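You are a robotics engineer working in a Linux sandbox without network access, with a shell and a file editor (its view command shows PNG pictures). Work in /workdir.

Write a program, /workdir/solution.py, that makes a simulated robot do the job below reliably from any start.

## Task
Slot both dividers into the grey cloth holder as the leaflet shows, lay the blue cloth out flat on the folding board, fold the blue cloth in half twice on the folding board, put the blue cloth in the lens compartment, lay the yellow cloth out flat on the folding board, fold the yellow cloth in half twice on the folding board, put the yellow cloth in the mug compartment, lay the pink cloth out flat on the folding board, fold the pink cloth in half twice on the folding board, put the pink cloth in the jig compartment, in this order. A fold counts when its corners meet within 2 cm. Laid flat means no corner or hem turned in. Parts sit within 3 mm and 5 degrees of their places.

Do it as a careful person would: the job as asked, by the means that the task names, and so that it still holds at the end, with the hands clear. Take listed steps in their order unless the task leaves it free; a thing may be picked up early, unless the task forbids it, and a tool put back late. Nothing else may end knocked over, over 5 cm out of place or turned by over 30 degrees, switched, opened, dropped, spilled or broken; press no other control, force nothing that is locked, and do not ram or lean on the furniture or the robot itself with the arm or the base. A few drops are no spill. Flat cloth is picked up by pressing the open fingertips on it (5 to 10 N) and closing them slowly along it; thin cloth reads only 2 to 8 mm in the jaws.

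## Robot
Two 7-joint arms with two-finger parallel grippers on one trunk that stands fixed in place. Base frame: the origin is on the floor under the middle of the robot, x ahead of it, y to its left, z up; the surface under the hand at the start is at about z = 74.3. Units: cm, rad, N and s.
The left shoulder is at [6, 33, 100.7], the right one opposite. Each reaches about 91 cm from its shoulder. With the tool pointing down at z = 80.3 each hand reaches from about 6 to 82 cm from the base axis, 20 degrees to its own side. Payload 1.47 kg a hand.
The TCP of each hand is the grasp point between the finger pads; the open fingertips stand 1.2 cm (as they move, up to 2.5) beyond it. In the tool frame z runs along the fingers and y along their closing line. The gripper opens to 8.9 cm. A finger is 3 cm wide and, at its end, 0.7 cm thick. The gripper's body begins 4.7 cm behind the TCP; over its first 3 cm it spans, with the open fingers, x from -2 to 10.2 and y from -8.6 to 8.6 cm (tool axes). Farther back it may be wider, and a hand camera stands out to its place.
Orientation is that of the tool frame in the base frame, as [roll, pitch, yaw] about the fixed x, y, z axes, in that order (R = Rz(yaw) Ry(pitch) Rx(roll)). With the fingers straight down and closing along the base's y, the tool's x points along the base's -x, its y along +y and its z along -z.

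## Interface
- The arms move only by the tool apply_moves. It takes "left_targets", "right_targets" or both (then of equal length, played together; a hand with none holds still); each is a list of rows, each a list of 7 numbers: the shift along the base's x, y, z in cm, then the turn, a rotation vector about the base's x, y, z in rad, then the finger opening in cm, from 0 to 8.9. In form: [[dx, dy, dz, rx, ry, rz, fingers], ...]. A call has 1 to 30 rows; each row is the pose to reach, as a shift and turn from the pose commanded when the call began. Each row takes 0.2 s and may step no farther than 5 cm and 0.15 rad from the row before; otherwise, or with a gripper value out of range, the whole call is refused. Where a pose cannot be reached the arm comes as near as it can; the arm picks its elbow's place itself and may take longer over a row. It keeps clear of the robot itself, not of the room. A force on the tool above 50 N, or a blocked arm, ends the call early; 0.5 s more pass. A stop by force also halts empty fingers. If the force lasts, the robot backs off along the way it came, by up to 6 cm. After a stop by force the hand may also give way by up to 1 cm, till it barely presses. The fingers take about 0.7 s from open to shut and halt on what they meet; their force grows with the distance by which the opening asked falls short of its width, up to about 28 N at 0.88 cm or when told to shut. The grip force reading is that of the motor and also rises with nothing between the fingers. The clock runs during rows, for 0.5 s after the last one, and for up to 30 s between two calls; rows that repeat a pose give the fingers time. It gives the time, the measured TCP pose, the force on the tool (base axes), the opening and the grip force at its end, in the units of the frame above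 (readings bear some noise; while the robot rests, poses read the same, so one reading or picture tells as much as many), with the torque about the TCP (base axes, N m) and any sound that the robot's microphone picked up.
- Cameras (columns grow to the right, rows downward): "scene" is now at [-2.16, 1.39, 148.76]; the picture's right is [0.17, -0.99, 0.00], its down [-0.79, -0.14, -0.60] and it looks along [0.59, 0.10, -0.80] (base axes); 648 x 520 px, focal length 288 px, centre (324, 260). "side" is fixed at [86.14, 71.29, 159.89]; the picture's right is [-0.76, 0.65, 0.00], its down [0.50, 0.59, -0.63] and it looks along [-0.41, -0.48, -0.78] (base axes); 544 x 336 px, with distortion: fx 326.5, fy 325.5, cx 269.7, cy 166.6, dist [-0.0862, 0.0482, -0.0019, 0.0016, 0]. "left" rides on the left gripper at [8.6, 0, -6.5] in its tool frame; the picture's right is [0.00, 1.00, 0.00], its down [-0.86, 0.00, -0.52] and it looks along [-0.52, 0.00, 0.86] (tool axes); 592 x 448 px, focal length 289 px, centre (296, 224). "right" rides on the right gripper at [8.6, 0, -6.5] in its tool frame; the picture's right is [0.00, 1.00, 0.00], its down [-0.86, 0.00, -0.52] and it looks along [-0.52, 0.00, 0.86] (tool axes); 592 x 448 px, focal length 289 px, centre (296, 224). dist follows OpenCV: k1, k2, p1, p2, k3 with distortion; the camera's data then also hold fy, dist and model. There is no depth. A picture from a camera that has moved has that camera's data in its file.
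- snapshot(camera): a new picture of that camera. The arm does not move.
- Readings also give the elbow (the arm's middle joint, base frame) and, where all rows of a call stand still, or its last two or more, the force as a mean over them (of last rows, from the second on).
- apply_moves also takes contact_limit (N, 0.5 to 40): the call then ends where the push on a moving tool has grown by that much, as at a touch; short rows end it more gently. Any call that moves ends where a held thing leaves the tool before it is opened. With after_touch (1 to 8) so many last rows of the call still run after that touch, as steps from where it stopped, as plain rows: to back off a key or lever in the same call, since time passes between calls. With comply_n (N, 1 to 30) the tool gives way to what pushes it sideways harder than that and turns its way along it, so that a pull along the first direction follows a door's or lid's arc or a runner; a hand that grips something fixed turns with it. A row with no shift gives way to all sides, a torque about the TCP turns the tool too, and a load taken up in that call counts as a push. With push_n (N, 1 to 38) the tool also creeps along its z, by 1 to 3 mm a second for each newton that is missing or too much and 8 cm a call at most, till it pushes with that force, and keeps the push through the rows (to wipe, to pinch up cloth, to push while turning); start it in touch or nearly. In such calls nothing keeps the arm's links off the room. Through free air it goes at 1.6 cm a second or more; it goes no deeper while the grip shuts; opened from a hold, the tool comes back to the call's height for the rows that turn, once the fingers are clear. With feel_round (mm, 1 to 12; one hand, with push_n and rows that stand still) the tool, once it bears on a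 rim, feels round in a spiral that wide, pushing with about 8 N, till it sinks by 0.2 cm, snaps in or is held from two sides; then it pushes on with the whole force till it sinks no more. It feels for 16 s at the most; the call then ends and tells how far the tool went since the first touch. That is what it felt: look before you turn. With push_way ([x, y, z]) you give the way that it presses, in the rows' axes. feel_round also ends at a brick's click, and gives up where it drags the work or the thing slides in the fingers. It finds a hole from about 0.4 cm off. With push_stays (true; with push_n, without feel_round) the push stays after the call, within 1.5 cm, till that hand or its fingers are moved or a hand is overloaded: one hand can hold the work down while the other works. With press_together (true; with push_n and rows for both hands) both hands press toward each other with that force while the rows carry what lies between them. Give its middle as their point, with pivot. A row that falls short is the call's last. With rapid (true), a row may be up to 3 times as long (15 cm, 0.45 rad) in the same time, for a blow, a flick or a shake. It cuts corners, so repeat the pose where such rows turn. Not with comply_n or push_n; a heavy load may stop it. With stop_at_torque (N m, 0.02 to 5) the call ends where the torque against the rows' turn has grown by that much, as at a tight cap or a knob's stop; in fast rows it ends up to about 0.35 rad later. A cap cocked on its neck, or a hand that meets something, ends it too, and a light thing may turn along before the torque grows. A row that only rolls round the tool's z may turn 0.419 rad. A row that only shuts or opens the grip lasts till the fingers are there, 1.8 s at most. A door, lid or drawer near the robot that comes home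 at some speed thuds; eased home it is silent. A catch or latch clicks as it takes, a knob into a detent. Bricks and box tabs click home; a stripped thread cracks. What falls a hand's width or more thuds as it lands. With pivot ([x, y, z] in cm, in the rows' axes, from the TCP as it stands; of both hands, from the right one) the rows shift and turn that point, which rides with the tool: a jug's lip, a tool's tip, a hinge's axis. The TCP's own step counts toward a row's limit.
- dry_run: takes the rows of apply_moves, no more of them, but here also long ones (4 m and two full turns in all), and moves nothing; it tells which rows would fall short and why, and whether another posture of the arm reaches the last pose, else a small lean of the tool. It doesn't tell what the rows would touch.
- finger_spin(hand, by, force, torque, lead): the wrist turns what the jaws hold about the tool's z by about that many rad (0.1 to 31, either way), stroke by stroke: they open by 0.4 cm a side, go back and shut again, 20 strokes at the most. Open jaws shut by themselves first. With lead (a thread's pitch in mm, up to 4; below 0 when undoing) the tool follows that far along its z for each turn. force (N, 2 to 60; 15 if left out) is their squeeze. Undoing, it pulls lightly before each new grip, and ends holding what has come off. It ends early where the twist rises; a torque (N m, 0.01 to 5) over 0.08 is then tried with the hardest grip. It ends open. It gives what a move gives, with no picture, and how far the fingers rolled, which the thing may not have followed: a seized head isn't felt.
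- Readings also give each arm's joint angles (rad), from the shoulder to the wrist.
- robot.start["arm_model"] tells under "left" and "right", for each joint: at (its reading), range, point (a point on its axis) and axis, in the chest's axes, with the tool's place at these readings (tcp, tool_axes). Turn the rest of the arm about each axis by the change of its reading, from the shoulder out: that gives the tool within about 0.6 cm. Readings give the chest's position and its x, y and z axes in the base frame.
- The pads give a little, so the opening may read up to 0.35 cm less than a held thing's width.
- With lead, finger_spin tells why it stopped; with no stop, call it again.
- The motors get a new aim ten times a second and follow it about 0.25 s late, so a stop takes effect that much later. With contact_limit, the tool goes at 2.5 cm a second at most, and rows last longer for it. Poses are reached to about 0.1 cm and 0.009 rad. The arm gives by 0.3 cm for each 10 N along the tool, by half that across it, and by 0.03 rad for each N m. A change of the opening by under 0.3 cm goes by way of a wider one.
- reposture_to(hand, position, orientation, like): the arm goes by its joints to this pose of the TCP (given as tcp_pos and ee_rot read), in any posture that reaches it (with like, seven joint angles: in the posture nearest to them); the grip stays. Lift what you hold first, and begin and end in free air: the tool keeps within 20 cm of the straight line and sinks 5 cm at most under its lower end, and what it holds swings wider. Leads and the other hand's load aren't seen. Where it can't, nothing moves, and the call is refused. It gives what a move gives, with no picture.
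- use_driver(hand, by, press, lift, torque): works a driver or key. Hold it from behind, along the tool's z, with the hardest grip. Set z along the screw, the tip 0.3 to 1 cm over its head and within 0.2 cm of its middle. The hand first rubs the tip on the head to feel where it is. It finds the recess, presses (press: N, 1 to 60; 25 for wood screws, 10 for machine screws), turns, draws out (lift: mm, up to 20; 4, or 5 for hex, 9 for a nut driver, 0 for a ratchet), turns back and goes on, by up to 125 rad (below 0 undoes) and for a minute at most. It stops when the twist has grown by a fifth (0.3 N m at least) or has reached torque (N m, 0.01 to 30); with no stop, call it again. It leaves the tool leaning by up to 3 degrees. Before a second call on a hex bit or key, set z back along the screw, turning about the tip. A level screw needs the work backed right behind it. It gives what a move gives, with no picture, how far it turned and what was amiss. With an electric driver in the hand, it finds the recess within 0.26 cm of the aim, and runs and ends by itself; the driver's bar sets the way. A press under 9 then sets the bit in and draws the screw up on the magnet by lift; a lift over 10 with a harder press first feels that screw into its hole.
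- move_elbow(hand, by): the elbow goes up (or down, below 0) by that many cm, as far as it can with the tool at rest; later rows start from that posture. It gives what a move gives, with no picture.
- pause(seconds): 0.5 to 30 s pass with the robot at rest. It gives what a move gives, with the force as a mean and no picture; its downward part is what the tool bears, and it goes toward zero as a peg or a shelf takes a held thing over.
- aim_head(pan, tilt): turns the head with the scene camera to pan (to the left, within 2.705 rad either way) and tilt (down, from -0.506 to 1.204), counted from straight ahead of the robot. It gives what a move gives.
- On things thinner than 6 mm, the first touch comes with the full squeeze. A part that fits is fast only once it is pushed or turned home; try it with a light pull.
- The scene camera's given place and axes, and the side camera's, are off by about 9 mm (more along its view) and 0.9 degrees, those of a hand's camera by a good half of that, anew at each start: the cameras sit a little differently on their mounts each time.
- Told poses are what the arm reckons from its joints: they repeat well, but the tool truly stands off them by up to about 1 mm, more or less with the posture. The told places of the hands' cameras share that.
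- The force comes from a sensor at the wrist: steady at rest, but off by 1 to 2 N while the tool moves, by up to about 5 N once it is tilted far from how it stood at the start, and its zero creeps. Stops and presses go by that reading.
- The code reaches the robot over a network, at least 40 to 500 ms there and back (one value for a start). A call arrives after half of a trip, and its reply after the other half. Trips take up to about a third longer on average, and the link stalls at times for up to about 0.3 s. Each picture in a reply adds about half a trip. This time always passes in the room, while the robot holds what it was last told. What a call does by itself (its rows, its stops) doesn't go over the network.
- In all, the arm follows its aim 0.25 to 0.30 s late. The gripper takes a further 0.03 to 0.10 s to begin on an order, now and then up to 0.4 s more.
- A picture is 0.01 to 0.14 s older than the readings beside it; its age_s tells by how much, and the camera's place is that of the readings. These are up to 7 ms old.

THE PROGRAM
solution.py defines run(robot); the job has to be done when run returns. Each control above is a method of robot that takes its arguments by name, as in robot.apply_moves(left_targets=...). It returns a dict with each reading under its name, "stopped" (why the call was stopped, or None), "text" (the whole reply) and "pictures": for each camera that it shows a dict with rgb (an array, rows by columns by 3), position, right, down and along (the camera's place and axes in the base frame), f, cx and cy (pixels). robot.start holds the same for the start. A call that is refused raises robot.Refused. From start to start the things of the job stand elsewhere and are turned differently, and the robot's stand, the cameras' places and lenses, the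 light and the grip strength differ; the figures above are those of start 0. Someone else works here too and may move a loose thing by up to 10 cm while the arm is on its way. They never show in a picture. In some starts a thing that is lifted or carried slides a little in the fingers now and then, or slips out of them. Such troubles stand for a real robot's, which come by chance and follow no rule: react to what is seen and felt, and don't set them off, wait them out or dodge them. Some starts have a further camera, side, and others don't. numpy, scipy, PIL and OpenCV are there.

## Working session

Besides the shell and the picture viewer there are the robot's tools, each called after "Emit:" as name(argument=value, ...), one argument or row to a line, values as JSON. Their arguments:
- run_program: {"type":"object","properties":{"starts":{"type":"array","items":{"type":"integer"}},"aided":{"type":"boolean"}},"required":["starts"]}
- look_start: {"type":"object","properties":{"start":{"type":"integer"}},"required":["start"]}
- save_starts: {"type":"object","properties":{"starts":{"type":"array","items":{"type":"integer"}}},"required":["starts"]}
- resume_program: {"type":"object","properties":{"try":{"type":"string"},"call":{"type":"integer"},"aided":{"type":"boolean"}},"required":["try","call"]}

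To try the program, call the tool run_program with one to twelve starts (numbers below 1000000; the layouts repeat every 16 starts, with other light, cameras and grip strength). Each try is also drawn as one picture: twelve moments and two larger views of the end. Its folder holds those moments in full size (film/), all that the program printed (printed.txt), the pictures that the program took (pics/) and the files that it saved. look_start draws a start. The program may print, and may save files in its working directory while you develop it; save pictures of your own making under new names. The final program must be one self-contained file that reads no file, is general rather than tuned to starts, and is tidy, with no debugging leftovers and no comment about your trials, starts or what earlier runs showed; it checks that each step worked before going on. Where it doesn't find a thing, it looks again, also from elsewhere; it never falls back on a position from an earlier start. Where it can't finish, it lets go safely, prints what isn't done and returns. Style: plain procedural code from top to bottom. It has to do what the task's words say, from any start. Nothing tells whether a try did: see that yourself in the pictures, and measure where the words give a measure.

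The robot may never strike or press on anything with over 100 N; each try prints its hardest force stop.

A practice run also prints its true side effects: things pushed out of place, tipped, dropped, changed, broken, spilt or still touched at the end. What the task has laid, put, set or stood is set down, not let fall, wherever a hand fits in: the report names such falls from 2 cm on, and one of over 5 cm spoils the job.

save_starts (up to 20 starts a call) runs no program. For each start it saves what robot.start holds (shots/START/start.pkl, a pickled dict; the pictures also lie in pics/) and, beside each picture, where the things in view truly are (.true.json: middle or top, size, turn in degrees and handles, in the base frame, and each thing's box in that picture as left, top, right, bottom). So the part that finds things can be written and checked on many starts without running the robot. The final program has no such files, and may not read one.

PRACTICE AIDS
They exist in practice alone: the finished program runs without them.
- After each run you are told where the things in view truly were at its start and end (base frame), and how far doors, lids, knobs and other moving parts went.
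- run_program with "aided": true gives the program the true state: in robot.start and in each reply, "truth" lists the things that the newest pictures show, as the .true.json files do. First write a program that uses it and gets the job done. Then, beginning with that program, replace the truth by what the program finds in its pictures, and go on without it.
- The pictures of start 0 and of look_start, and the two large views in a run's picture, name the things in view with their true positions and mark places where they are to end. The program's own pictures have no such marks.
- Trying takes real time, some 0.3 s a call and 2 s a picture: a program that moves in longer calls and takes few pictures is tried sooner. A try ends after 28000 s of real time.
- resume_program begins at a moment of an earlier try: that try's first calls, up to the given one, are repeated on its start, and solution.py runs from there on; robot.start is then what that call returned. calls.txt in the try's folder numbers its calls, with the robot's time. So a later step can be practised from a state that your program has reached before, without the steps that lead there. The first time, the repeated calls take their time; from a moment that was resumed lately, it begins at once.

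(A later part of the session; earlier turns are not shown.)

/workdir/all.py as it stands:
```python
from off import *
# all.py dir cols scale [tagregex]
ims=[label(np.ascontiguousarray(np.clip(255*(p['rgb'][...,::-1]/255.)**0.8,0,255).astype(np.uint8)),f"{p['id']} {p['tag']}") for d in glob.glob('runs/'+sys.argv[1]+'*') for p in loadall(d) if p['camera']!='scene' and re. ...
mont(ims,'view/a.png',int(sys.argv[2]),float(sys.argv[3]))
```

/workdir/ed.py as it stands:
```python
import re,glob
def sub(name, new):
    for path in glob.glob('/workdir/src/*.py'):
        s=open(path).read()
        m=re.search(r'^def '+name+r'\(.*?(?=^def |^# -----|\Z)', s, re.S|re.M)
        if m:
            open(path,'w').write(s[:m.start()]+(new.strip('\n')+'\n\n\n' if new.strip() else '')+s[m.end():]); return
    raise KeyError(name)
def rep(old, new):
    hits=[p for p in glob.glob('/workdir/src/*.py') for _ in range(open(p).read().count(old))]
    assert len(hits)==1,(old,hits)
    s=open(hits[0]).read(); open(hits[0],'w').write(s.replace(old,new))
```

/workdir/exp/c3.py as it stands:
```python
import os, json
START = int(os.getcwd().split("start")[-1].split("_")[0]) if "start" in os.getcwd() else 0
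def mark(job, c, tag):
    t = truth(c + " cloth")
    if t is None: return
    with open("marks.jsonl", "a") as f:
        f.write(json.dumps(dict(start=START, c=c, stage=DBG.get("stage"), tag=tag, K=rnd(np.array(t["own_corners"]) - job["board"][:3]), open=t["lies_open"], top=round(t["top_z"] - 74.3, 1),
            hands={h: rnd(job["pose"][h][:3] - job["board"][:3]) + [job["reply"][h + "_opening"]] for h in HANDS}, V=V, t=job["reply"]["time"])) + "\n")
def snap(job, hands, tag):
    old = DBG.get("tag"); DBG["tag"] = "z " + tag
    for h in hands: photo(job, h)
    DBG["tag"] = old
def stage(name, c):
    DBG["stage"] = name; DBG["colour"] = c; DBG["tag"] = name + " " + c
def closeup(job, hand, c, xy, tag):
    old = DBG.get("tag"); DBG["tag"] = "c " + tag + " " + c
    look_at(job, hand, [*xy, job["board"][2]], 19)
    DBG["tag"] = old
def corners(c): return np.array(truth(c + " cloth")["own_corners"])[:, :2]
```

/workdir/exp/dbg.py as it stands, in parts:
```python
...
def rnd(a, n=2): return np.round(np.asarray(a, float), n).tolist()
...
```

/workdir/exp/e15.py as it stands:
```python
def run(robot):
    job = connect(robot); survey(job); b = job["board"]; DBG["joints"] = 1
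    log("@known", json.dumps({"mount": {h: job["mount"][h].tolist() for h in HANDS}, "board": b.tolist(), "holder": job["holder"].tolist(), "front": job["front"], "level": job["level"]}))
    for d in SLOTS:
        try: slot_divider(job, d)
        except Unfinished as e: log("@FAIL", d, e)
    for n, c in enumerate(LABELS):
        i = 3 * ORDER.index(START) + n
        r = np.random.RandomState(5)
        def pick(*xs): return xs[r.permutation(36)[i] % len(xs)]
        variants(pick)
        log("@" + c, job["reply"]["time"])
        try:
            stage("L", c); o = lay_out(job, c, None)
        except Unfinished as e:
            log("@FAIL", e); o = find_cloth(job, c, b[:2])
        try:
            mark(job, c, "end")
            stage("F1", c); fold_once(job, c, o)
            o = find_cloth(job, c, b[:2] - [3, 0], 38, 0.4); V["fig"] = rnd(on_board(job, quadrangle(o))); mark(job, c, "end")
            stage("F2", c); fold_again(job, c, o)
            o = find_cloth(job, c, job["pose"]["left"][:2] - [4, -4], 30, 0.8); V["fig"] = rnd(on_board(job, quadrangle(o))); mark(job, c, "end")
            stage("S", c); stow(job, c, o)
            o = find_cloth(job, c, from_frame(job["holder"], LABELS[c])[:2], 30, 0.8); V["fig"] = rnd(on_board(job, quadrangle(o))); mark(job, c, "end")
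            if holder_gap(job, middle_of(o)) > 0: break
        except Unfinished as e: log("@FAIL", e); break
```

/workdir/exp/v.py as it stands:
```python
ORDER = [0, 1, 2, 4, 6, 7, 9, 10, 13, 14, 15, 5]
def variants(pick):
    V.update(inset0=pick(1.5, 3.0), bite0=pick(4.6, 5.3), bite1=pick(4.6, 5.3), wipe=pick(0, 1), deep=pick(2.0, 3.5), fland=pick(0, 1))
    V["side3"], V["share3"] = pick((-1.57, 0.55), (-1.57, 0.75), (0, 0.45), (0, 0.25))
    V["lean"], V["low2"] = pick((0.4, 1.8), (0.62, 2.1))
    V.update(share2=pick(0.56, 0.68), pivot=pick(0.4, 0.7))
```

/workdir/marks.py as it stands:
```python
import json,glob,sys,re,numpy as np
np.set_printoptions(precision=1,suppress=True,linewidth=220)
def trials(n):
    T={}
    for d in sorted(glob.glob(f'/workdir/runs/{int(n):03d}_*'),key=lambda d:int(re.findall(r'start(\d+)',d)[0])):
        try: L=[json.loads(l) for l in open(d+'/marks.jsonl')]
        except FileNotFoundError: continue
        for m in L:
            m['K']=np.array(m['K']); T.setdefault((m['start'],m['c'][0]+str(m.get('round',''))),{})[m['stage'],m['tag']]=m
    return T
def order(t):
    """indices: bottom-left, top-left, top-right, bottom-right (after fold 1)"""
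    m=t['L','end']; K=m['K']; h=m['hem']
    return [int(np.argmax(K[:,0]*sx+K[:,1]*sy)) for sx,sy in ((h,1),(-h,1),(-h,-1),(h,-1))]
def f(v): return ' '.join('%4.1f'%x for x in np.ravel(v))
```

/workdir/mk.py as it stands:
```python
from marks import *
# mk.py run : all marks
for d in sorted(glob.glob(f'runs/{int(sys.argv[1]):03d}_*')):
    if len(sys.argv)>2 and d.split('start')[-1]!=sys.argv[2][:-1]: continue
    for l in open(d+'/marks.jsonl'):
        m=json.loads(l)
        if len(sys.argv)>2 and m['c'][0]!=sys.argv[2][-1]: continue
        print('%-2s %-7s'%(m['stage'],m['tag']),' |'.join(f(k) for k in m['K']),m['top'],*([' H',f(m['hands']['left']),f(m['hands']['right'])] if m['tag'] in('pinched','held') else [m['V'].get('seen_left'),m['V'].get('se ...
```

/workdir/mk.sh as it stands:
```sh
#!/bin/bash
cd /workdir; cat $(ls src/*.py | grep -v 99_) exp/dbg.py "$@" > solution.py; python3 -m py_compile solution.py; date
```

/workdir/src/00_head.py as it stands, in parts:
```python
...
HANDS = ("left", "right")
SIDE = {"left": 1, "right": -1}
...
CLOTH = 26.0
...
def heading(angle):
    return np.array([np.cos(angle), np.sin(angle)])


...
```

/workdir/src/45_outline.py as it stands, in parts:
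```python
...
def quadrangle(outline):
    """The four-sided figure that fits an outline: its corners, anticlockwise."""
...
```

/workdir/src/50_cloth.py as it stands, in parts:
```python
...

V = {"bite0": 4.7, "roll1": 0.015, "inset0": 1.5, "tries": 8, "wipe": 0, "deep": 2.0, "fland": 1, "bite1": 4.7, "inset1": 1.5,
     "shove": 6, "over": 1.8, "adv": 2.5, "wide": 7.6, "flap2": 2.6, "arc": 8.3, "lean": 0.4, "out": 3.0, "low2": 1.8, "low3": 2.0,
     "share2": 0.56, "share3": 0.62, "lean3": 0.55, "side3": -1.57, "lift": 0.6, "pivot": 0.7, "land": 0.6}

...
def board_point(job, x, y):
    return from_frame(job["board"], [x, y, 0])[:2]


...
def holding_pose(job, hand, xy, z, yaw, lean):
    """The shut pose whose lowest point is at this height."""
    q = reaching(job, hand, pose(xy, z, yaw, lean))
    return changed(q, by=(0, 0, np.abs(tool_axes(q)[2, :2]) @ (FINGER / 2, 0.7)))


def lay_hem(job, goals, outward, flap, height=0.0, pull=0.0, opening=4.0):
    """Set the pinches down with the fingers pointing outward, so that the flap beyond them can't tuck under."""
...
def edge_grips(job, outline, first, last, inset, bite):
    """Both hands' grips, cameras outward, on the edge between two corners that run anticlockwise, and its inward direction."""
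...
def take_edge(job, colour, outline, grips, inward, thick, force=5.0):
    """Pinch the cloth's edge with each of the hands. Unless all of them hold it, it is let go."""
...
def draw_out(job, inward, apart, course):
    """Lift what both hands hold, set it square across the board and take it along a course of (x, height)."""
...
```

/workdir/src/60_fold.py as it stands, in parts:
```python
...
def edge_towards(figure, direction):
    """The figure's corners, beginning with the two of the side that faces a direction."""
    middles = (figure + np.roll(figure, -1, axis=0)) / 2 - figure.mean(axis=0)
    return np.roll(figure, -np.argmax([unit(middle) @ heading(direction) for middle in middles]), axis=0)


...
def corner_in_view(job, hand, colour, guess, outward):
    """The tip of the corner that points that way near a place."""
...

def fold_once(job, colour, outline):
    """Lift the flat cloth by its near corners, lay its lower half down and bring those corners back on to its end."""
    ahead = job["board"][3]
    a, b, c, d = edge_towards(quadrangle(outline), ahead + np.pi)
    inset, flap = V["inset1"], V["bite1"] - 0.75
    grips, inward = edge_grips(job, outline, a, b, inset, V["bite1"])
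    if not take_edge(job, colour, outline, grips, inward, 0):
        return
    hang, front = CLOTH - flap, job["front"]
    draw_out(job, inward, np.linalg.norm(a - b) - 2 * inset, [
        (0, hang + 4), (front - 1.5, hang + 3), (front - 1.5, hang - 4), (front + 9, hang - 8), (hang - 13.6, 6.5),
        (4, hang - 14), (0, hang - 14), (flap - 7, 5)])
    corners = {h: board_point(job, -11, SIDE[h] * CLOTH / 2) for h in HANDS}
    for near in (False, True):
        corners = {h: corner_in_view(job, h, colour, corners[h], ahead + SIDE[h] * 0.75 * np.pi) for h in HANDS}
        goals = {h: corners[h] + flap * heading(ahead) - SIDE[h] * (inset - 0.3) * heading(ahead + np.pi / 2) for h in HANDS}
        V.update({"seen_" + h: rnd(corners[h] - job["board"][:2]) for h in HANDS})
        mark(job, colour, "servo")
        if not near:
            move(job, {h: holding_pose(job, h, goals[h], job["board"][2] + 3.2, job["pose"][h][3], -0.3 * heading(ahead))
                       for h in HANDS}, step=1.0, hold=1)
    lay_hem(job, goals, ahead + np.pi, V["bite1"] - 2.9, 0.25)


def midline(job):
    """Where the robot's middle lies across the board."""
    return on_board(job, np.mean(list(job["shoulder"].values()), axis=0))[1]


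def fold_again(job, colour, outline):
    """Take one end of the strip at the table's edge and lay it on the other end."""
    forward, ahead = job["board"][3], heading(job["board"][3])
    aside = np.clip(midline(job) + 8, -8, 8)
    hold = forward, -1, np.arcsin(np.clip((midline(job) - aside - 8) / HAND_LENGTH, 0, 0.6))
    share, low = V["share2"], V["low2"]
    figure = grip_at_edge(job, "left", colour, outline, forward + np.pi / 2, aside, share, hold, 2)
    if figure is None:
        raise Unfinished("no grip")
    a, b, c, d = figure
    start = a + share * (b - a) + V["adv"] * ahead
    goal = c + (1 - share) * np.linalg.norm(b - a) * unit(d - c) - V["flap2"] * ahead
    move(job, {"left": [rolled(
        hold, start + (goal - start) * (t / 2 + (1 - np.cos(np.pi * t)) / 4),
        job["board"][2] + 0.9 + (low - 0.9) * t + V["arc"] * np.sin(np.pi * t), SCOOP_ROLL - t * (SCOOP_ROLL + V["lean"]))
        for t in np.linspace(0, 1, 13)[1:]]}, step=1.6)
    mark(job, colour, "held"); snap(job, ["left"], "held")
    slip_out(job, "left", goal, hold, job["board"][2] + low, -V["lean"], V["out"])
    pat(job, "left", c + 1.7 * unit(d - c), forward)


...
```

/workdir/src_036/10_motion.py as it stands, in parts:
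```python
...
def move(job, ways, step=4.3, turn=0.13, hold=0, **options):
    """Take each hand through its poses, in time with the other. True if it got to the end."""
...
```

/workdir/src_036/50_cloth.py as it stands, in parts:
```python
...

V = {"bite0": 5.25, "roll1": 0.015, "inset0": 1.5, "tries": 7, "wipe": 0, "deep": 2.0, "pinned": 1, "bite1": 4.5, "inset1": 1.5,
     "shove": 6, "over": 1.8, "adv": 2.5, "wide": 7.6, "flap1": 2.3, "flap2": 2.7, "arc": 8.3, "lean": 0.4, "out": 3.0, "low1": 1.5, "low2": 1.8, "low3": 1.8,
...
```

```bash
cd /workdir; python3 mk.py 37; grep '!!' runs/037*/log.txt | cut -c1-60,200-400; python3 all.py 037 6 0.44
```

```text
L  spread  12.8 -12.9  0.1 |12.7 12.6  0.1 |-12.8 12.5  0.1 |-11.1 -12.3  0.2 1.1
L  pinched 12.2 -12.4  0.1 |12.1 11.9  0.1 |-11.2 12.8  0.1 |-9.3 -12.0  0.2 1.7  H  9.6 11.0  0.3  0.7  9.8 -11.2  0.2  0.2
L  held    11.1 -12.5  0.1 |11.1 12.9  0.1 |-11.6 12.8  0.1 |-8.6 -12.0  0.2 2.0  H  8.7 11.3  0.5  0.2  8.7 -11.2  0.5  0.2
L  end     14.8 -11.8  0.1 |13.6 13.3  0.1 |-11.5 11.6  0.1 |-6.8 -13.1  0.2 1.8
F1 pinched 15.5 -11.3  0.1 |12.1 13.9  0.1 |-9.9 11.8  0.1 |-5.7 -12.5  0.1 1.8  H -8.5 10.4  0.2  0.2 -4.8 -11.1  0.2  0.4
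F1 servo   -8.3 -14.7  0.7 |-9.6 10.5  0.8 |-3.7 12.6  3.9 |-3.1 -12.2  3.7 6.6 [-9.89, 10.21] [-8.51, -14.29]
F1 servo   -9.2 -15.5  0.7 |-9.4  9.8  0.8 |-7.0 10.6  2.7 |-5.3 -14.2  2.4 4.9 [-9.59, 9.61] [-9.41, -15.09]
F1 held    -10.2 -16.2  0.9 |-9.2  9.1  1.1 |-6.8 10.0  0.3 |-6.6 -15.1  0.3 2.2  H -5.6  8.4  0.8  0.2 -5.4 -13.8  0.8  0.3
F1 end     -10.5 -16.6  0.5 |-11.7  8.5  0.9 |-10.3  9.5  0.5 |-10.0 -15.1  0.5 2.4
F2 shoved   5.2 -1.8  0.4 |-19.9 -0.5  0.6 |-20.4  0.9  0.0 | 3.8 -1.1  0.4 2.4
F2 pinched  5.2 -1.8  0.4 |-19.8  0.0  1.6 |-19.3 -0.1  3.0 | 3.7 -1.1  0.4 3.0  H -18.1  4.3  0.6  0.3 -3.0 -35.9 30.0  8.9
F2 held     5.3 -1.9  0.5 | 4.1 -1.4  2.1 | 4.8 -1.0  3.6 | 3.8 -1.7  0.5 3.9  H  2.8  3.2  1.6  0.3 -3.0 -35.9 30.0  8.9
F2 out      5.3 -1.9  0.4 | 4.3 -1.4  0.6 | 5.8 -1.0  0.3 | 3.8 -1.7  0.5 2.7
F2 end      5.3 -2.0  0.3 | 4.3 -1.7  0.5 | 5.9 -1.1  0.2 | 3.9 -1.8  0.4 2.7
S  shoved  -20.5 -12.6 -0.2 |-20.2 -11.6  0.0 |-19.8 -12.9 -0.1 |-20.4 -11.2 -0.1 2.3
S  pinched -19.8 -12.4  1.4 |-19.6 -11.9  2.5 |-19.4 -13.0  1.3 |-19.4 -11.3  1.8 2.8  H -3.0 35.9 30.1  8.8 -18.0 -7.9  0.7  0.4
S  held    -9.2 -12.3 21.1 |-7.9 -11.9 21.3 |-9.2 -13.0 20.5 |-8.7 -11.4 20.7 21.3  H -3.0 35.9 30.0  8.8 -9.0 -7.9 19.1  0.4
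S  held    -12.0 -34.6 12.8 |-11.7 -35.3 13.1 |-12.8 -34.7 12.3 |-11.0 -34.8 12.6 13.1  H -3.0 35.9 30.0  8.8 -7.6 -34.1 11.1  0.4
S  held    -11.9 -23.7  2.9 |-11.5 -23.5  3.7 |-12.7 -24.0  2.8 |-11.0 -24.0  3.3 4.4  H -3.0 35.9 30.0  8.8 -7.5 -25.2  2.0  0.4
S  out     -12.0 -22.5  0.8 |-11.7 -22.7  1.2 |-12.9 -23.4  0.5 |-11.5 -22.7  1.1 2.6
S  end     -12.1 -22.3  0.5 |-11.7 -22.2  0.6 |-13.0 -23.2  0.5 |-11.5 -22.5  0.6 2.4
```

View /workdir/view/a.png

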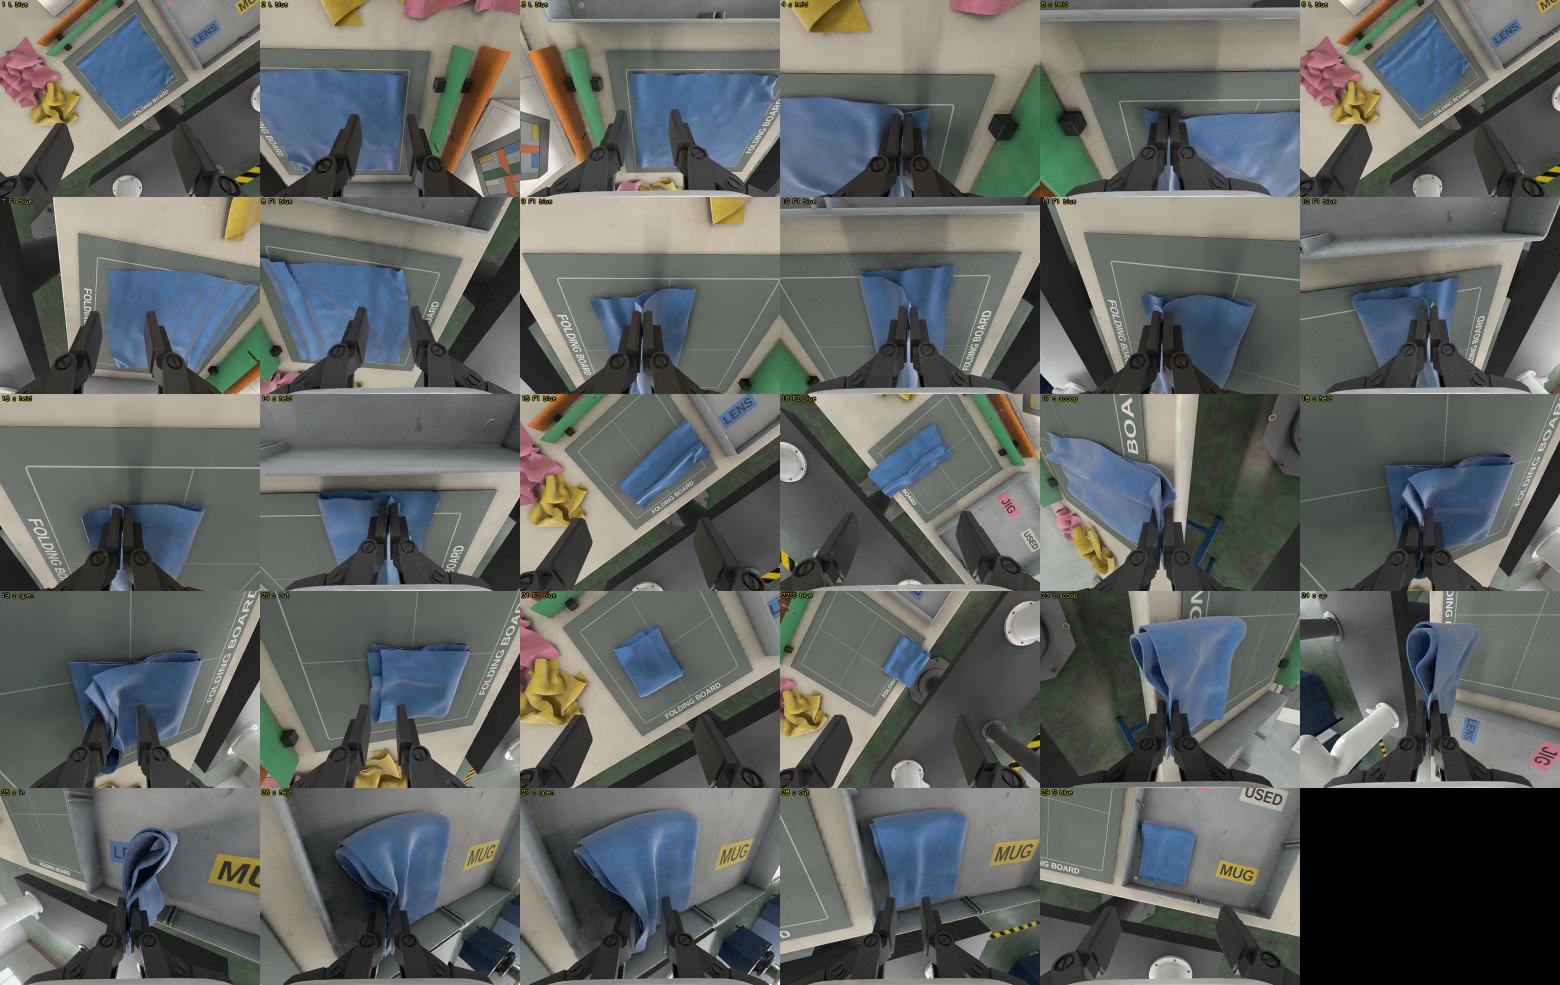

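```bash
cd /workdir; cat > t4.py <<'E'
from ed import *
sub('fold_once','''
def fold_once(job, colour, outline):
    """Lift the flat cloth by two corners, lay its lower half down and bring those corners back on to its end."""
    s = V["edge1"]
    ahead = job["board"][3]
    outward = ahead + (s < 0) * np.pi
    a, b, c, d = edge_towards(quadrangle(outline), outward)
    inset, flap = V["inset1"], V["bite1"] - 0.4
    grips, inward = edge_grips(job, outline, a, b, inset, V["bite1"])
    if not take_edge(job, colour, outline, grips, inward, 0):
        return
    hang, front = CLOTH - flap, job["front"]
    if s < 0:
        course = [(0, hang + 4), (front - 1.5, hang + 3), (front - 1.5, hang - 4), (front + 9, hang - 8)]
    else:
        course = [(4, hang + 3), (15, hang + 3), (15, hang + 2), (7, hang - 5)]
    course += [(-s * x, z) for x, z in [(hang - 13.6, 6.5), (4, hang - 14), (0, hang - 14), (flap - 7, 5)]]
    draw_out(job, inward, np.linalg.norm(a - b) - 2 * inset, course)
    corners = {h: board_point(job, 11 * s, SIDE[h] * CLOTH / 2) for h in HANDS}
    for near in (False, True):
        corners = {h: corner_in_view(job, h, colour, corners[h], outward + s * SIDE[h] * np.pi / 4) for h in HANDS}
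        goals = {h: corners[h] - flap * heading(outward) - SIDE[h] * (inset - 0.3) * heading(ahead + np.pi / 2) for h in HANDS}
        V.update({"seen_" + h: rnd(corners[h] - job["board"][:2]) for h in HANDS})
        mark(job, colour, "servo")
        if not near:
            move(job, {h: holding_pose(job, h, goals[h], job["board"][2] + 3.2, job["pose"][h][3], 0.3 * heading(outward))
                       for h in HANDS}, step=1.0, hold=1)
    lay_hem(job, goals, outward, V["bite1"] - 2.9, 0.25)
''')
rep('outline, forward + np.pi / 2, aside','outline, forward - V["edge1"] * np.pi / 2, aside')
rep('"land": 0.6}','"land": 0.6, "edge1": 1}')
rep('"tries": 8','"tries": 7')
E
python3 t4.py
cat >> exp/v.py <<'E'
    V.update(edge1=pick(1, -1), roll1=pick(0.012, 0.03))
E
./mk.sh exp/c3.py exp/v.py exp/e15.py
```

```text
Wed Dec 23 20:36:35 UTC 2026
```

Emit:
run_program(
  starts=[0,1,2,4,5,6,7,9,10,13,14,15],
  aided=true,
)

```text
start 0: the program ran to its end; ended at 1624 s after 734 calls; force stops 0; side effects: none; picture: runs/038_start0/film.png
truly, at the start (base frame, cm): green divider middle [69.0, 13.5, 76.6], turned -90.0 degrees; orange divider middle [73.0, 13.5, 76.6], turned -90.0 degrees; blue cloth middle [42.8, 45.5, 75.4], its own corners [[47.9, 37.5, 75.8], [54.5, 53.0, 74.2], [35.3, 55.5, 74.1], [33.3, 38.0, 74.4]], 47% lying open; folding board top [50.0, 13.5, 74.3], turned 90.0 degrees; lens compartment top [43.9, -14.9, 74.4], turned 90.0 degrees; yellow cloth middle [54.8, 43.5, 75.5], its own corners [[49.5, 34.4, 74.1], [58.7, 34.6, 74.1], [60.0, 50.8, 74.1], [49.6, 49.2, 74.1]], 31% lying open; mug compartment top [43.9, -32.1, 74.4], turned 90.0 degrees; pink cloth middle [71.1, 47.4, 75.2], its own corners [[81.6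, 38.5, 74.7], [78.9, 58.6, 74.1], [64.4, 56.0, 74.1], [61.1, 38.3, 74.1]], 51% lying open; jig compartment top [61.1, -14.9, 74.4], turned 90.0 degrees
truly, at the end (base frame, cm): green divider middle [52.5, -23.5, 76.6], turned -90.0 degrees; orange divider middle [52.5, -23.4, 76.6], turned -180.0 degrees; blue cloth middle [43.7, -14.0, 75.1], its own corners [[38.0, -7.3, 74.5], [37.5, -9.4, 74.5], [38.3, -7.5, 74.7], [39.6, -7.2, 74.5]], 26% lying open; folding board top [50.0, 13.5, 74.3], turned 90.0 degrees; lens compartment top [43.9, -14.9, 74.4], turned 90.0 degrees; yellow cloth middle [44.1, -31.2, 75.2], its own corners [[37.5, -24.7, 74.7], [38.5, -27.4, 74.7], [39.8, -24.8, 74.5], [38.6, -25.8, 75.4]], 25% lying open; mug compartment top [43.9, -32.1, 74.4], turned 90.0 degrees; pink cloth middle [58.6, -14.2, 75.5], its own corners [[56.0, -19.9, 75.4], [52.7, -18.0, 78.1], [53.7, -19.8, 74.5], [56.8, -22.0, 74.5]], 25% lying open; jig compartment top [61.1, -14.9, 74.4], turned 90.0 degrees

start 1: the program ran to its end; ended at 1254 s after 585 calls; force stops 0; side effects: none; picture: runs/038_start1/film.png
truly, at the start (base frame, cm): green divider middle [69.0, -1.5, 76.6], turned -90.0 degrees; orange divider middle [77.2, 0.7, 76.2], turned -89.0 degrees; blue cloth middle [42.3, 26.6, 75.4], its own corners [[49.4, 18.3, 74.1], [53.6, 33.0, 77.0], [33.2, 36.2, 74.1], [31.7, 15.2, 74.2]], 53% lying open; folding board top [50.0, -1.5, 74.3], turned 90.0 degrees; lens compartment top [43.9, -29.9, 74.4], turned 90.0 degrees; yellow cloth middle [54.8, 28.6, 75.5], its own corners [[49.1, 19.6, 74.1], [58.7, 19.6, 74.1], [60.0, 35.8, 74.1], [49.7, 34.2, 74.1]], 31% lying open; mug compartment top [43.9, -47.1, 74.4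], turned 90.0 degrees; pink cloth middle [73.4, 33.4, 74.1], its own corners [[85.0, 18.2, 74.1], [88.5, 44.0, 74.2], [62.5, 47.7, 74.1], [59.8, 22.5, 76.7]], 100% lying open; jig compartment top [61.1, -29.9, 74.4], turned 90.0 degrees
truly, at the end (base frame, cm): green divider middle [52.5, -38.6, 76.6], turned -90.0 degrees; orange divider middle [52.6, -38.5, 76.6], turned -180.0 degrees; blue cloth middle [43.3, -28.5, 75.0], its own corners [[36.9, -22.6, 75.0], [35.6, -25.9, 75.8], [38.3, -22.9, 74.7], [39.3, -21.6, 75.7]], 27% lying open; folding board top [50.0, -1.5, 74.3], turned 90.0 degrees; lens compartment top [43.9, -29.9, 74.4], turned 90.0 degrees; yellow cloth middle [43.3, -46.7, 75.2], its own corners [[44.6, -39.3, 74.7], [48.9, -39.7, 74.5], [49.2, -42.4, 74.8], [50.3, -42.3, 74.5]], 25% lying open; mug compartment top [43.9, -47.1, 74.4], turned 90.0 degrees; pink cloth middle [59.1, -28.8, 75.3], its own corners [[53.1, -26.9, 76.5], [53.0, -25.4, 76.5], [52.8, -24.6, 77.0], [54.1, -23.8, 74.9]], 23% lying open; jig compartment top [61.1, -29.9, 74.4], turned 90.0 degrees

start 2: the program ran to its end; ended at 1392 s after 652 calls; force stops 0; side effects: none; picture: runs/038_start2/film.png
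truly, at the start (base frame, cm): green divider middle [59.0, -21.5, 76.6], turned -90.0 degrees; orange divider middle [63.0, -21.5, 76.6], turned -90.0 degrees; blue cloth middle [33.3, 11.3, 75.5], its own corners [[40.1, 2.5, 77.0], [45.5, 19.4, 74.2], [25.6, 20.7, 74.1], [27.1, 0.8, 74.3]], 44% lying open; folding board top [40.0, -21.5, 74.3], turned 90.0 degrees; lens compartment top [33.9, -49.9, 74.4], turned 90.0 degrees; yellow cloth middle [44.8, 8.5, 75.5], its own corners [[39.1, -0.5, 74.1], [48.6, -0.4, 74.1], [50.0, 15.8, 74.1], [39.6, 14.1, 74.1]], 31% lying open; mug compartment top [33.9, -67.1, 74.4], turned 90.0 degrees; pink cloth middle [63.1, 11.5, 74.2], its own corners [[75.2, -3.1, 74.1], [77.8, 22.6, 74.2], [51.7, 25.6, 74.1], [49.7, 0.0, 76.1]], 100% lying open; jig compartment top [51.1, -49.9, 74.4], turned 90.0 degrees; leaflet middle [75.1, -25.8, 87.3], turned -92.0 degrees
truly, at the end (base frame, cm): green divider middle [42.5, -58.5, 76.6], turned -90.0 degrees; orange divider middle [42.4, -58.5, 76.6], turned -180.0 degrees; blue cloth middle [34.8, -50.6, 75.3], its own corners [[38.8, -41.6, 74.5], [40.6, -49.6, 74.8], [41.1, -48.6, 74.6], [39.4, -44.0, 76.9]], 25% lying open; folding board top [40.0, -21.5, 74.3], turned 90.0 degrees; lens compartment top [33.9, -49.9, 74.4], turned 90.0 degrees; yellow cloth middle [34.6, -67.3, 75.2], its own corners [[40.4, -61.5, 74.7], [37.9, -60.7, 75.6], [37.9, -60.7, 74.7], [40.3, -60.9, 74.6]], 23% lying open; mug compartment top [33.9, -67.1, 74.4], turned 90.0 degrees; pink cloth middle [49.7, -47.9, 75.4], its own corners [[44.4, -44.5, 75.5], [45.6, -43.6, 76.4], [44.3, -41.6, 78.5], [46.6, -42.7, 75.5]], 26% lying open; jig compartment top [51.1, -49.9, 74.4], turned 90.0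 degrees; leaflet middle [75.1, -25.8, 87.3], turned -92.0 degrees

start 4: the program ran to its end; ended at 1466 s after 683 calls; force stops 0; side effects: none; picture: runs/038_start4/film.png
truly, at the start (base frame, cm): green divider middle [64.0, -6.5, 76.6], turned -90.0 degrees; orange divider middle [67.9, -6.8, 76.6], turned -90.0 degrees; blue cloth middle [35.3, 20.9, 75.2], its own corners [[38.3, 11.7, 74.1], [44.9, 29.6, 76.2], [28.0, 30.6, 74.1], [25.9, 11.8, 74.3]], 50% lying open; folding board top [45.0, -6.5, 74.3], turned 90.0 degrees; lens compartment top [38.9, -34.9, 74.4], turned 90.0 degrees; yellow cloth middle [49.8, 23.5, 75.5], its own corners [[44.6, 14.4, 74.1], [53.7, 14.6, 74.1], [55.0, 30.8, 74.1], [44.6, 29.2, 74.1]], 31% lying open; mug compartment top [38.9, -52.1, 74.4], turned 90.0 degrees; pink cloth middle [69.0, 25.9, 74.1], its own corners [[83.0, 12.9, 74.1], [82.2, 38.8, 74.2], [55.9, 38.3, 74.1], [56.7, 12.6, 74.2]], 100% lying open; jig compartment top [56.1, -34.9, 74.4], turned 90.0 degrees; leaflet middle [82.6, -12.2, 87.3], turned -94.0 degrees
truly, at the end (base frame, cm): green divider middle [47.5, -43.5, 76.6], turned -90.0 degrees; orange divider middle [47.4, -43.4, 76.6], turned -180.0 degrees; blue cloth middle [38.8, -33.3, 75.1], its own corners [[32.6, -27.5, 74.5], [33.0, -28.2, 75.0], [32.4, -28.1, 74.7], [32.5, -28.9, 74.6]], 24% lying open; folding board top [45.0, -6.5, 74.3], turned 90.0 degrees; lens compartment top [38.9, -34.9, 74.4], turned 90.0 degrees; yellow cloth middle [38.2, -51.7, 75.0], its own corners [[31.4, -48.5, 74.7], [32.3, -45.1, 74.5], [32.4, -47.0, 75.0], [32.5, -45.9, 74.7]], 26% lying open; mug compartment top [38.9, -52.1, 74.4], turned 90.0 degrees; pink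 cloth middle [54.3, -34.6, 75.3], its own corners [[48.8, -39.4, 74.7], [48.2, -39.5, 74.5], [48.6, -40.3, 74.8], [51.9, -41.8, 75.8]], 26% lying open; jig compartment top [56.1, -34.9, 74.4], turned 90.0 degrees; leaflet middle [82.6, -12.2, 87.3], turned -94.0 degrees

start 5: the program ran to its end; ended at 1568 s after 687 calls; force stops 0; side effects: none; picture: runs/038_start5/film.png
truly, at the start (base frame, cm): green divider middle [64.0, 3.5, 76.6], turned -90.0 degrees; orange divider middle [68.0, 3.5, 76.6], turned -90.0 degrees; blue cloth middle [35.7, 30.3, 75.4], its own corners [[42.7, 25.4, 74.1], [43.9, 39.5, 76.7], [27.9, 39.1, 74.1], [29.2, 20.8, 74.1]], 44% lying open; folding board top [45.0, 3.5, 74.3], turned 90.0 degrees; lens compartment top [38.9, -24.9, 74.4], turned 90.0 degrees; yellow cloth middle [49.8, 33.5, 75.5], its own corners [[44.1, 24.5, 74.1], [53.7, 24.6, 74.1], [55.0, 40.8, 74.1], [44.6, 39.2, 74.1]], 31% lying open; mug compartment top [38.9, -42.1, 74.4], turned 90.0 degrees; pink cloth middle [65.0, 32.4, 75.5], its own corners [[60.4, 24.2, 74.1], [67.0, 21.6, 74.2], [68.9, 42.7, 74.3], [59.6, 39.9, 74.1]], 32% lying open; jig compartment top [56.1, -24.9, 74.4], turned 90.0 degrees; leaflet middle [82.9, -2.6, 87.3], turned -90.0 degrees
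truly, at the end (base frame, cm): green divider middle [47.5, -33.5, 76.6], turned -90.0 degrees; orange divider middle [47.5, -33.5, 76.6], turned 180.0 degrees; blue cloth middle [39.6, -24.4, 75.2], its own corners [[45.4, -17.5, 74.5], [46.2, -20.0, 74.6], [43.7, -18.0, 74.8], [44.8, -19.3, 74.7]], 25% lying open; folding board top [45.0, 3.5, 74.3], turned 90.0 degrees; lens compartment top [38.9, -24.9, 74.4], turned 90.0 degrees; yellow cloth middle [39.7, -42.5, 75.5], its own corners [[33.4, -35.4, 74.5], [37.4, -38.7, 74.6], [33.6, -38.1, 74.8], [35.9, -35.1, 74.5]], 25% lying open; mug compartment top [38.9, -42.1, 74.4], turned 90.0 degrees; pink cloth middle [55.0, -24.7, 74.9], its own corners [[47.8, -18.7, 75.0], [48.0, -19.5, 74.5], [50.0, -18.4, 75.6], [49.2, -18.6, 75.0]], 27% lying open; jig compartment top [56.1, -24.9, 74.4], turned 90.0 degrees; leaflet middle [82.9, -2.6, 87.3], turned -90.0 degrees

start 6: the program ran to its end; ended at 1669 s after 714 calls; force stops 0; side effects: none; picture: runs/038_start6/film.png
truly, at the start (base frame, cm): green divider middle [69.0, 3.5, 76.6], turned -90.0 degrees; orange divider middle [73.0, 3.5, 76.6], turned -90.0 degrees; blue cloth middle [42.0, 37.3, 75.3], its own corners [[48.7, 29.5, 74.1], [53.2, 46.7, 74.4], [34.3, 47.0, 76.3], [33.0, 29.3, 74.4]], 50% lying open; folding board top [50.0, 3.5, 74.3], turned 90.0 degrees; lens compartment top [43.9, -24.9, 74.4], turned 90.0 degrees; yellow cloth middle [54.8, 33.5, 75.5], its own corners [[49.1, 24.5, 74.1], [58.7, 24.6, 74.1], [60.0, 40.8, 74.1], [49.6, 39.2, 74.1]], 31% lying open; mug compartment top [43.9, -42.1, 74.4], turned 90.0 degrees; pink cloth middle [73.8, 37.6, 75.2], its own corners [[82.4, 28.5, 74.1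], [82.2, 48.0, 74.1], [66.2, 46.8, 74.1], [63.6, 29.1, 74.1]], 50% lying open; jig compartment top [61.1, -24.9, 74.4], turned 90.0 degrees
truly, at the end (base frame, cm): green divider middle [52.5, -33.6, 76.6], turned -90.0 degrees; orange divider middle [52.6, -33.5, 76.6], turned 180.0 degrees; blue cloth middle [43.9, -23.1, 75.4], its own corners [[35.8, -20.6, 75.6], [40.0, -20.0, 74.5], [38.5, -21.2, 74.5], [38.4, -20.6, 74.5]], 25% lying open; folding board top [50.0, 3.5, 74.3], turned 90.0 degrees; lens compartment top [43.9, -24.9, 74.4], turned 90.0 degrees; yellow cloth middle [43.5, -40.1, 75.2], its own corners [[37.2, -33.9, 75.0], [39.0, -35.1, 75.4], [37.6, -36.4, 75.0], [37.0, -38.0, 74.9]], 23% lying open; mug compartment top [43.9, -42.1, 74.4], turned 90.0 degrees; pink cloth middle [59.2, -25.9, 75.6], its own corners [[52.8, -31.3, 74.5], [54.3, -31.1, 74.7], [57.8, -33.3, 75.9], [56.9, -30.3, 74.9]], 21% lying open; jig compartment top [61.1, -24.9, 74.4], turned 90.0 degrees

start 7: the program ran to its end; ended at 1480 s after 649 calls; force stops 0; side effects: none; picture: runs/038_start7/film.png
truly, at the start (base frame, cm): green divider middle [64.0, -1.5, 76.6], turned -90.0 degrees; orange divider middle [68.0, -1.5, 76.6], turned -90.0 degrees; blue cloth middle [37.6, 30.0, 75.6], its own corners [[44.1, 23.2, 76.3], [49.0, 38.5, 75.2], [30.2, 40.3, 75.3], [28.9, 19.4, 74.8]], 44% lying open; folding board top [45.0, -1.5, 74.3], turned 90.0 degrees; lens compartment top [38.9, -29.9, 74.4], turned 90.0 degrees; yellow cloth middle [49.8, 28.5, 75.5], its own corners [[44.1, 19.5, 74.1], [53.7, 19.6, 74.1], [55.0, 35.8, 74.1], [44.6, 34.2, 74.1]], 31% lying open; mug compartment top [38.9, -47.1, 74.4], turned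 90.0 degrees; pink cloth middle [67.1, 31.9, 75.2], its own corners [[75.2, 23.7, 74.6], [74.8, 41.8, 74.1], [57.6, 40.5, 74.1], [57.9, 22.5, 74.1]], 47% lying open; jig compartment top [56.1, -29.9, 74.4], turned 90.0 degrees
truly, at the end (base frame, cm): green divider middle [47.5, -38.5, 76.6], turned -90.0 degrees; orange divider middle [47.5, -38.5, 76.6], turned -180.0 degrees; blue cloth middle [39.8, -29.6, 75.1], its own corners [[44.2, -22.4, 74.7], [45.0, -23.1, 74.7], [44.2, -23.0, 74.5], [45.0, -23.7, 75.2]], 26% lying open; folding board top [45.0, -1.5, 74.3], turned 90.0 degrees; lens compartment top [38.9, -29.9, 74.4], turned 90.0 degrees; yellow cloth middle [39.3, -45.7, 75.2], its own corners [[46.0, -38.9, 74.7], [44.2, -38.7, 76.0], [43.9, -40.2, 75.2], [42.4, -38.7, 76.0]], 26% lying open; mug compartment top [38.9, -47.1, 74.4], turned 90.0 degrees; pink cloth middle [53.0, -28.8, 75.6], its own corners [[47.8, -23.8, 75.7], [48.2, -22.8, 74.9], [47.7, -25.7, 76.2], [47.7, -23.1, 75.4]], 21% lying open; jig compartment top [56.1, -29.9, 74.4], turned 90.0 degrees

start 9: the program ran to its end; ended at 638 s after 250 calls; force stops 0; side effects: none; picture: runs/038_start9/film.png
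truly, at the start (base frame, cm): green divider middle [64.0, 3.5, 76.6], turned -90.0 degrees; orange divider middle [68.0, 3.5, 76.6], turned -90.0 degrees; blue cloth middle [37.0, 34.0, 75.4], its own corners [[42.7, 26.3, 76.0], [48.2, 42.3, 74.6], [28.1, 43.3, 74.1], [29.0, 24.6, 74.4]], 47% lying open; folding board top [45.0, 3.5, 74.3], turned 90.0 degrees; lens compartment top [38.9, -24.9, 74.4], turned 90.0 degrees; yellow cloth middle [49.8, 33.5, 75.5], its own corners [[44.1, 24.5, 74.1], [53.7, 24.6, 74.1], [55.0, 40.8, 74.1], [44.6, 39.2, 74.1]], 31% lying open; mug compartment top [38.9, -42.1, 74.4], turned 90.0 degrees; pink cloth middle [64.9, 33.7, 75.3], its own corners [[73.5, 23.5, 74.1], [72.8, 44.4, 74.1], [57.1, 43.0, 74.1], [55.4, 26.9, 74.1]], 49% lying open; jig compartment top [56.1, -24.9, 74.4], turned 90.0 degrees; leaflet middle [80.6, -7.5, 87.3], turned -93.0 degrees
truly, at the end (base frame, cm): green divider middle [47.6, -33.5, 76.6], turned -90.0 degrees; orange divider middle [47.6, -33.5, 76.6], turned 180.0 degrees; blue cloth middle [37.0, 7.5, 74.8], its own corners [[24.0, 2.2, 73.5], [47.5, 4.9, 74.7], [49.9, 2.7, 74.6], [26.7, -0.1, 74.5]], 48% lying open; folding board top [45.0, 3.5, 74.3], turned 90.0 degrees; lens compartment top [38.9, -24.9, 74.4], turned 90.0 degrees; yellow cloth middle [49.7, 33.1, 75.4], its own corners [[48.4, 23.4, 74.2], [54.2, 24.5, 74.1], [55.0, 40.9, 74.1], [43.5, 37.8, 74.1]], 32% lying open; mug compartment top [38.9, -42.1, 74.4], turned 90.0 degrees; pink cloth middle [64.9, 33.7, 75.3], its own corners [[73.5, 23.5, 74.1], [72.8, 44.4, 74.1], [57.2, 43.0, 74.1], [55.4, 26.9, 74.1]], 50% lying open; jig compartment top [56.1, -24.9, 74.4], turned 90.0 degrees

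start 10: the program ran to its end; ended at 1891 s after 725 calls; force stops 0; side effects: none; picture: runs/038_start10/film.png
truly, at the start (base frame, cm): green divider middle [64.0, 3.5, 76.6], turned -90.0 degrees; orange divider middle [70.3, 3.2, 76.2], turned -91.0 degrees; blue cloth middle [38.0, 36.1, 75.3], its own corners [[45.8, 27.2, 76.0], [50.5, 44.4, 74.7], [31.5, 46.6, 74.1], [31.0, 23.9, 74.8]], 52% lying open; folding board top [45.0, 3.5, 74.3], turned 90.0 degrees; lens compartment top [38.9, -24.9, 74.4], turned 90.0 degrees; yellow cloth middle [49.8, 33.5, 75.5], its own corners [[44.0, 24.5, 74.1], [53.7, 24.6, 74.1], [55.0, 40.8, 74.1], [44.6, 39.2, 74.1]], 31% lying open; mug compartment top [38.9, -42.1, 74.4], turned 90.0 degrees; pink cloth middle [65.1, 35.2, 75.3], its own corners [[73.9, 25.0, 74.1], [73.3, 45.8, 74.1], [57.2, 44.5, 74.1], [55.6, 27.6, 74.1]], 50% lying open; jig compartment top [56.1, -24.9, 74.4], turned 90.0 degrees
truly, at the end (base frame, cm): green divider middle [47.5, -33.5, 76.6], turned -90.0 degrees; orange divider middle [47.6, -33.5, 76.6], turned -180.0 degrees; blue cloth middle [39.1, -24.7, 75.3], its own corners [[45.6, -17.3, 74.5], [44.1, -20.3, 75.1], [45.3, -19.3, 74.7], [41.9, -20.1, 74.8]], 26% lying open; folding board top [45.0, 3.5, 74.3], turned 90.0 degrees; lens compartment top [38.9, -24.9, 74.4], turned 90.0 degrees; yellow cloth middle [38.7, -40.6, 75.2], its own corners [[34.8, -33.8, 74.5], [34.1, -36.9, 74.7], [32.1, -37.8, 74.8], [33.2, -34.3, 74.5]], 24% lying open; mug compartment top [38.9, -42.1, 74.4], turned 90.0 degrees; pink cloth middle [56.0, -24.7, 74.9], its own corners [[49.8, -19.6, 75.6], [49.5, -18.5, 75.3], [49.5, -17.8, 74.6], [50.7, -18.8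, 74.5]], 28% lying open; jig compartment top [56.1, -24.9, 74.4], turned 90.0 degrees; leaflet middle [82.4, 2.2, 87.3], turned -89.0 degrees

start 13: the program ran to its end; ended at 1909 s after 782 calls; force stops 0; side effects: none; picture: runs/038_start13/film.png
truly, at the start (base frame, cm): green divider middle [59.0, -31.5, 76.6], turned -90.0 degrees; orange divider middle [63.0, -31.5, 76.6], turned -90.0 degrees; blue cloth middle [34.0, 3.1, 75.6], its own corners [[41.7, -4.7, 76.8], [45.8, 12.1, 74.1], [25.0, 10.7, 75.1], [26.9, -10.1, 74.3]], 52% lying open; folding board top [40.0, -31.5, 74.3], turned 90.0 degrees; lens compartment top [33.9, -59.9, 74.4], turned 90.0 degrees; yellow cloth middle [44.8, -1.5, 75.5], its own corners [[39.0, -10.4, 74.1], [48.7, -10.4, 74.1], [50.0, 5.8, 74.1], [39.6, 4.2, 74.1]], 31% lying open; mug compartment top [33.9, -77.1, 74.4], turned 90.0 degrees; pink cloth middle [60.9, 2.4, 75.3], its own corners [[67.2, -5.4, 75.4], [72.3, 10.6, 74.1], [51.2, 9.8, 74.4], [50.9, -7.6, 74.1]], 48% lying open; jig compartment top [51.1, -59.9, 74.4], turned 90.0 degrees; leaflet middle [79.0, -22.8, 87.3], turned -83.0 degrees
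truly, at the end (base frame, cm): green divider middle [42.5, -68.5, 76.6], turned -90.0 degrees; orange divider middle [42.5, -68.5, 76.7], turned -180.0 degrees; blue cloth middle [30.6, -55.8, 76.2], its own corners [[25.7, -55.3, 74.5], [25.7, -50.2, 75.2], [26.1, -48.7, 76.6], [30.1, -55.7, 75.4]], 26% lying open; folding board top [40.0, -31.5, 74.3], turned 90.0 degrees; lens compartment top [33.9, -59.9, 74.4], turned 90.0 degrees; yellow cloth middle [34.6, -77.0, 75.1], its own corners [[29.4, -74.0, 74.5], [33.0, -69.5, 74.5], [27.4, -71.7, 74.8], [26.5, -71.5, 74.5]], 31% lying open; mug compartment top [33.9, -77.1, 74.4], turned 90.0 degrees; pink cloth middle [51.3, -54.9, 76.4], its own corners [[56.7, -46.3, 74.5], [56.3, -46.3, 74.4], [45.5, -54.7, 75.5], [44.0, -57.5, 74.5]], 27% lying open; jig compartment top [51.1, -59.9, 74.4], turned 90.0 degrees

start 14: the program ran to its end; ended at 1686 s after 700 calls; force stops 0; side effects: none; picture: runs/038_start14/film.png
truly, at the start (base frame, cm): green divider middle [69.0, 8.5, 76.6], turned -90.0 degrees; orange divider middle [73.0, 8.5, 76.6], turned -90.0 degrees; blue cloth middle [44.8, 41.0, 75.8], its own corners [[53.0, 32.8, 74.2], [53.5, 50.0, 76.5], [38.2, 51.1, 74.1], [38.3, 29.9, 74.1]], 46% lying open; folding board top [50.0, 8.5, 74.3], turned 90.0 degrees; lens compartment top [43.9, -19.9, 74.4], turned 90.0 degrees; yellow cloth middle [54.8, 38.5, 75.5], its own corners [[49.7, 29.2, 74.1], [58.7, 29.6, 74.1], [60.0, 45.8, 74.1], [49.6, 44.2, 74.1]], 31% lying open; mug compartment top [43.9, -37.1, 74.4], turned 90.0 degrees; pink cloth middle [73.5, 41.4, 74.1], its own corners [[89.7, 31.4, 74.1], [83.7, 56.6, 74.2], [58.4, 50.8, 75.1], [63.9,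 26.1, 74.2]], 100% lying open; jig compartment top [61.1, -19.9, 74.4], turned 90.0 degrees
truly, at the end (base frame, cm): green divider middle [52.5, -28.5, 76.6], turned -90.0 degrees; orange divider middle [52.5, -28.5, 76.6], turned 180.0 degrees; blue cloth middle [44.5, -18.7, 75.2], its own corners [[51.1, -12.8, 74.5], [49.8, -11.6, 74.5], [50.5, -13.9, 74.8], [49.6, -14.3, 75.0]], 26% lying open; folding board top [50.0, 8.5, 74.3], turned 90.0 degrees; lens compartment top [43.9, -19.9, 74.4], turned 90.0 degrees; yellow cloth middle [43.8, -35.7, 75.2], its own corners [[37.9, -30.9, 74.6], [38.1, -31.4, 74.5], [38.3, -30.4, 75.0], [37.7, -29.4, 74.5]], 26% lying open; mug compartment top [43.9, -37.1, 74.4], turned 90.0 degrees; pink cloth middle [35.3, 0.0, 75.1], its own corners [[29.0, 4.8, 74.6], [27.8, 2.5, 74.0], [29.4, 2.0, 73.8], [29.7, 4.2, 74.5]], 19% lying open; jig compartment top [61.1, -19.9, 74.4], turned 90.0 degrees

start 15: the program ran to its end; ended at 1601 s after 763 calls; force stops 0; side effects: none; picture: runs/038_start15/film.png
truly, at the start (base frame, cm): green divider middle [74.0, 2.9, 76.6], turned -90.0 degrees; orange divider middle [78.0, 3.5, 76.6], turned -90.0 degrees; blue cloth middle [50.0, 34.2, 76.0], its own corners [[56.5, 25.9, 74.1], [60.2, 42.3, 75.9], [43.0, 44.4, 76.2], [41.4, 22.9, 74.1]], 49% lying open; folding board top [55.0, 3.5, 74.3], turned 90.0 degrees; lens compartment top [48.9, -24.9, 74.4], turned 90.0 degrees; yellow cloth middle [59.8, 33.5, 75.5], its own corners [[54.3, 24.5, 74.1], [63.7, 24.6, 74.1], [65.0, 40.8, 74.1], [54.6, 39.2, 74.1]], 31% lying open; mug compartment top [48.9, -42.1, 74.4], turned 90.0 degrees; pink cloth middle [75.5, 34.7, 75.2], its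 own corners [[86.0, 25.6, 74.7], [84.2, 45.5, 74.1], [66.3, 43.2, 74.1], [67.4, 24.5, 74.1]], 51% lying open; jig compartment top [66.1, -24.9, 74.4], turned 90.0 degrees
truly, at the end (base frame, cm): green divider middle [57.6, -33.5, 76.6], turned -90.0 degrees; orange divider middle [57.6, -33.4, 76.6], turned -180.0 degrees; blue cloth middle [46.8, -21.2, 76.1], its own corners [[54.6, -25.3, 74.5], [42.8, -16.9, 77.8], [44.3, -17.5, 76.4], [40.2, -14.9, 76.1]], 25% lying open; folding board top [55.0, 3.5, 74.3], turned 90.0 degrees; lens compartment top [48.9, -24.9, 74.4], turned 90.0 degrees; yellow cloth middle [48.8, -40.7, 75.2], its own corners [[54.7, -33.7, 75.3], [53.8, -36.0, 76.8], [54.3, -36.2, 75.2], [53.6, -33.7, 75.1]], 25% lying open; mug compartment top [48.9, -42.1, 74.4], turned 90.0 degrees; pink cloth middle [64.2, -25.2, 75.3], its own corners [[61.6, -32.4, 74.7], [59.2, -32.0, 74.5], [60.3, -31.1, 74.8], [61.0, -31.8, 75.0]], 24% lying open; jig compartment top [66.1, -24.9, 74.4], turned 90.0 degrees
```

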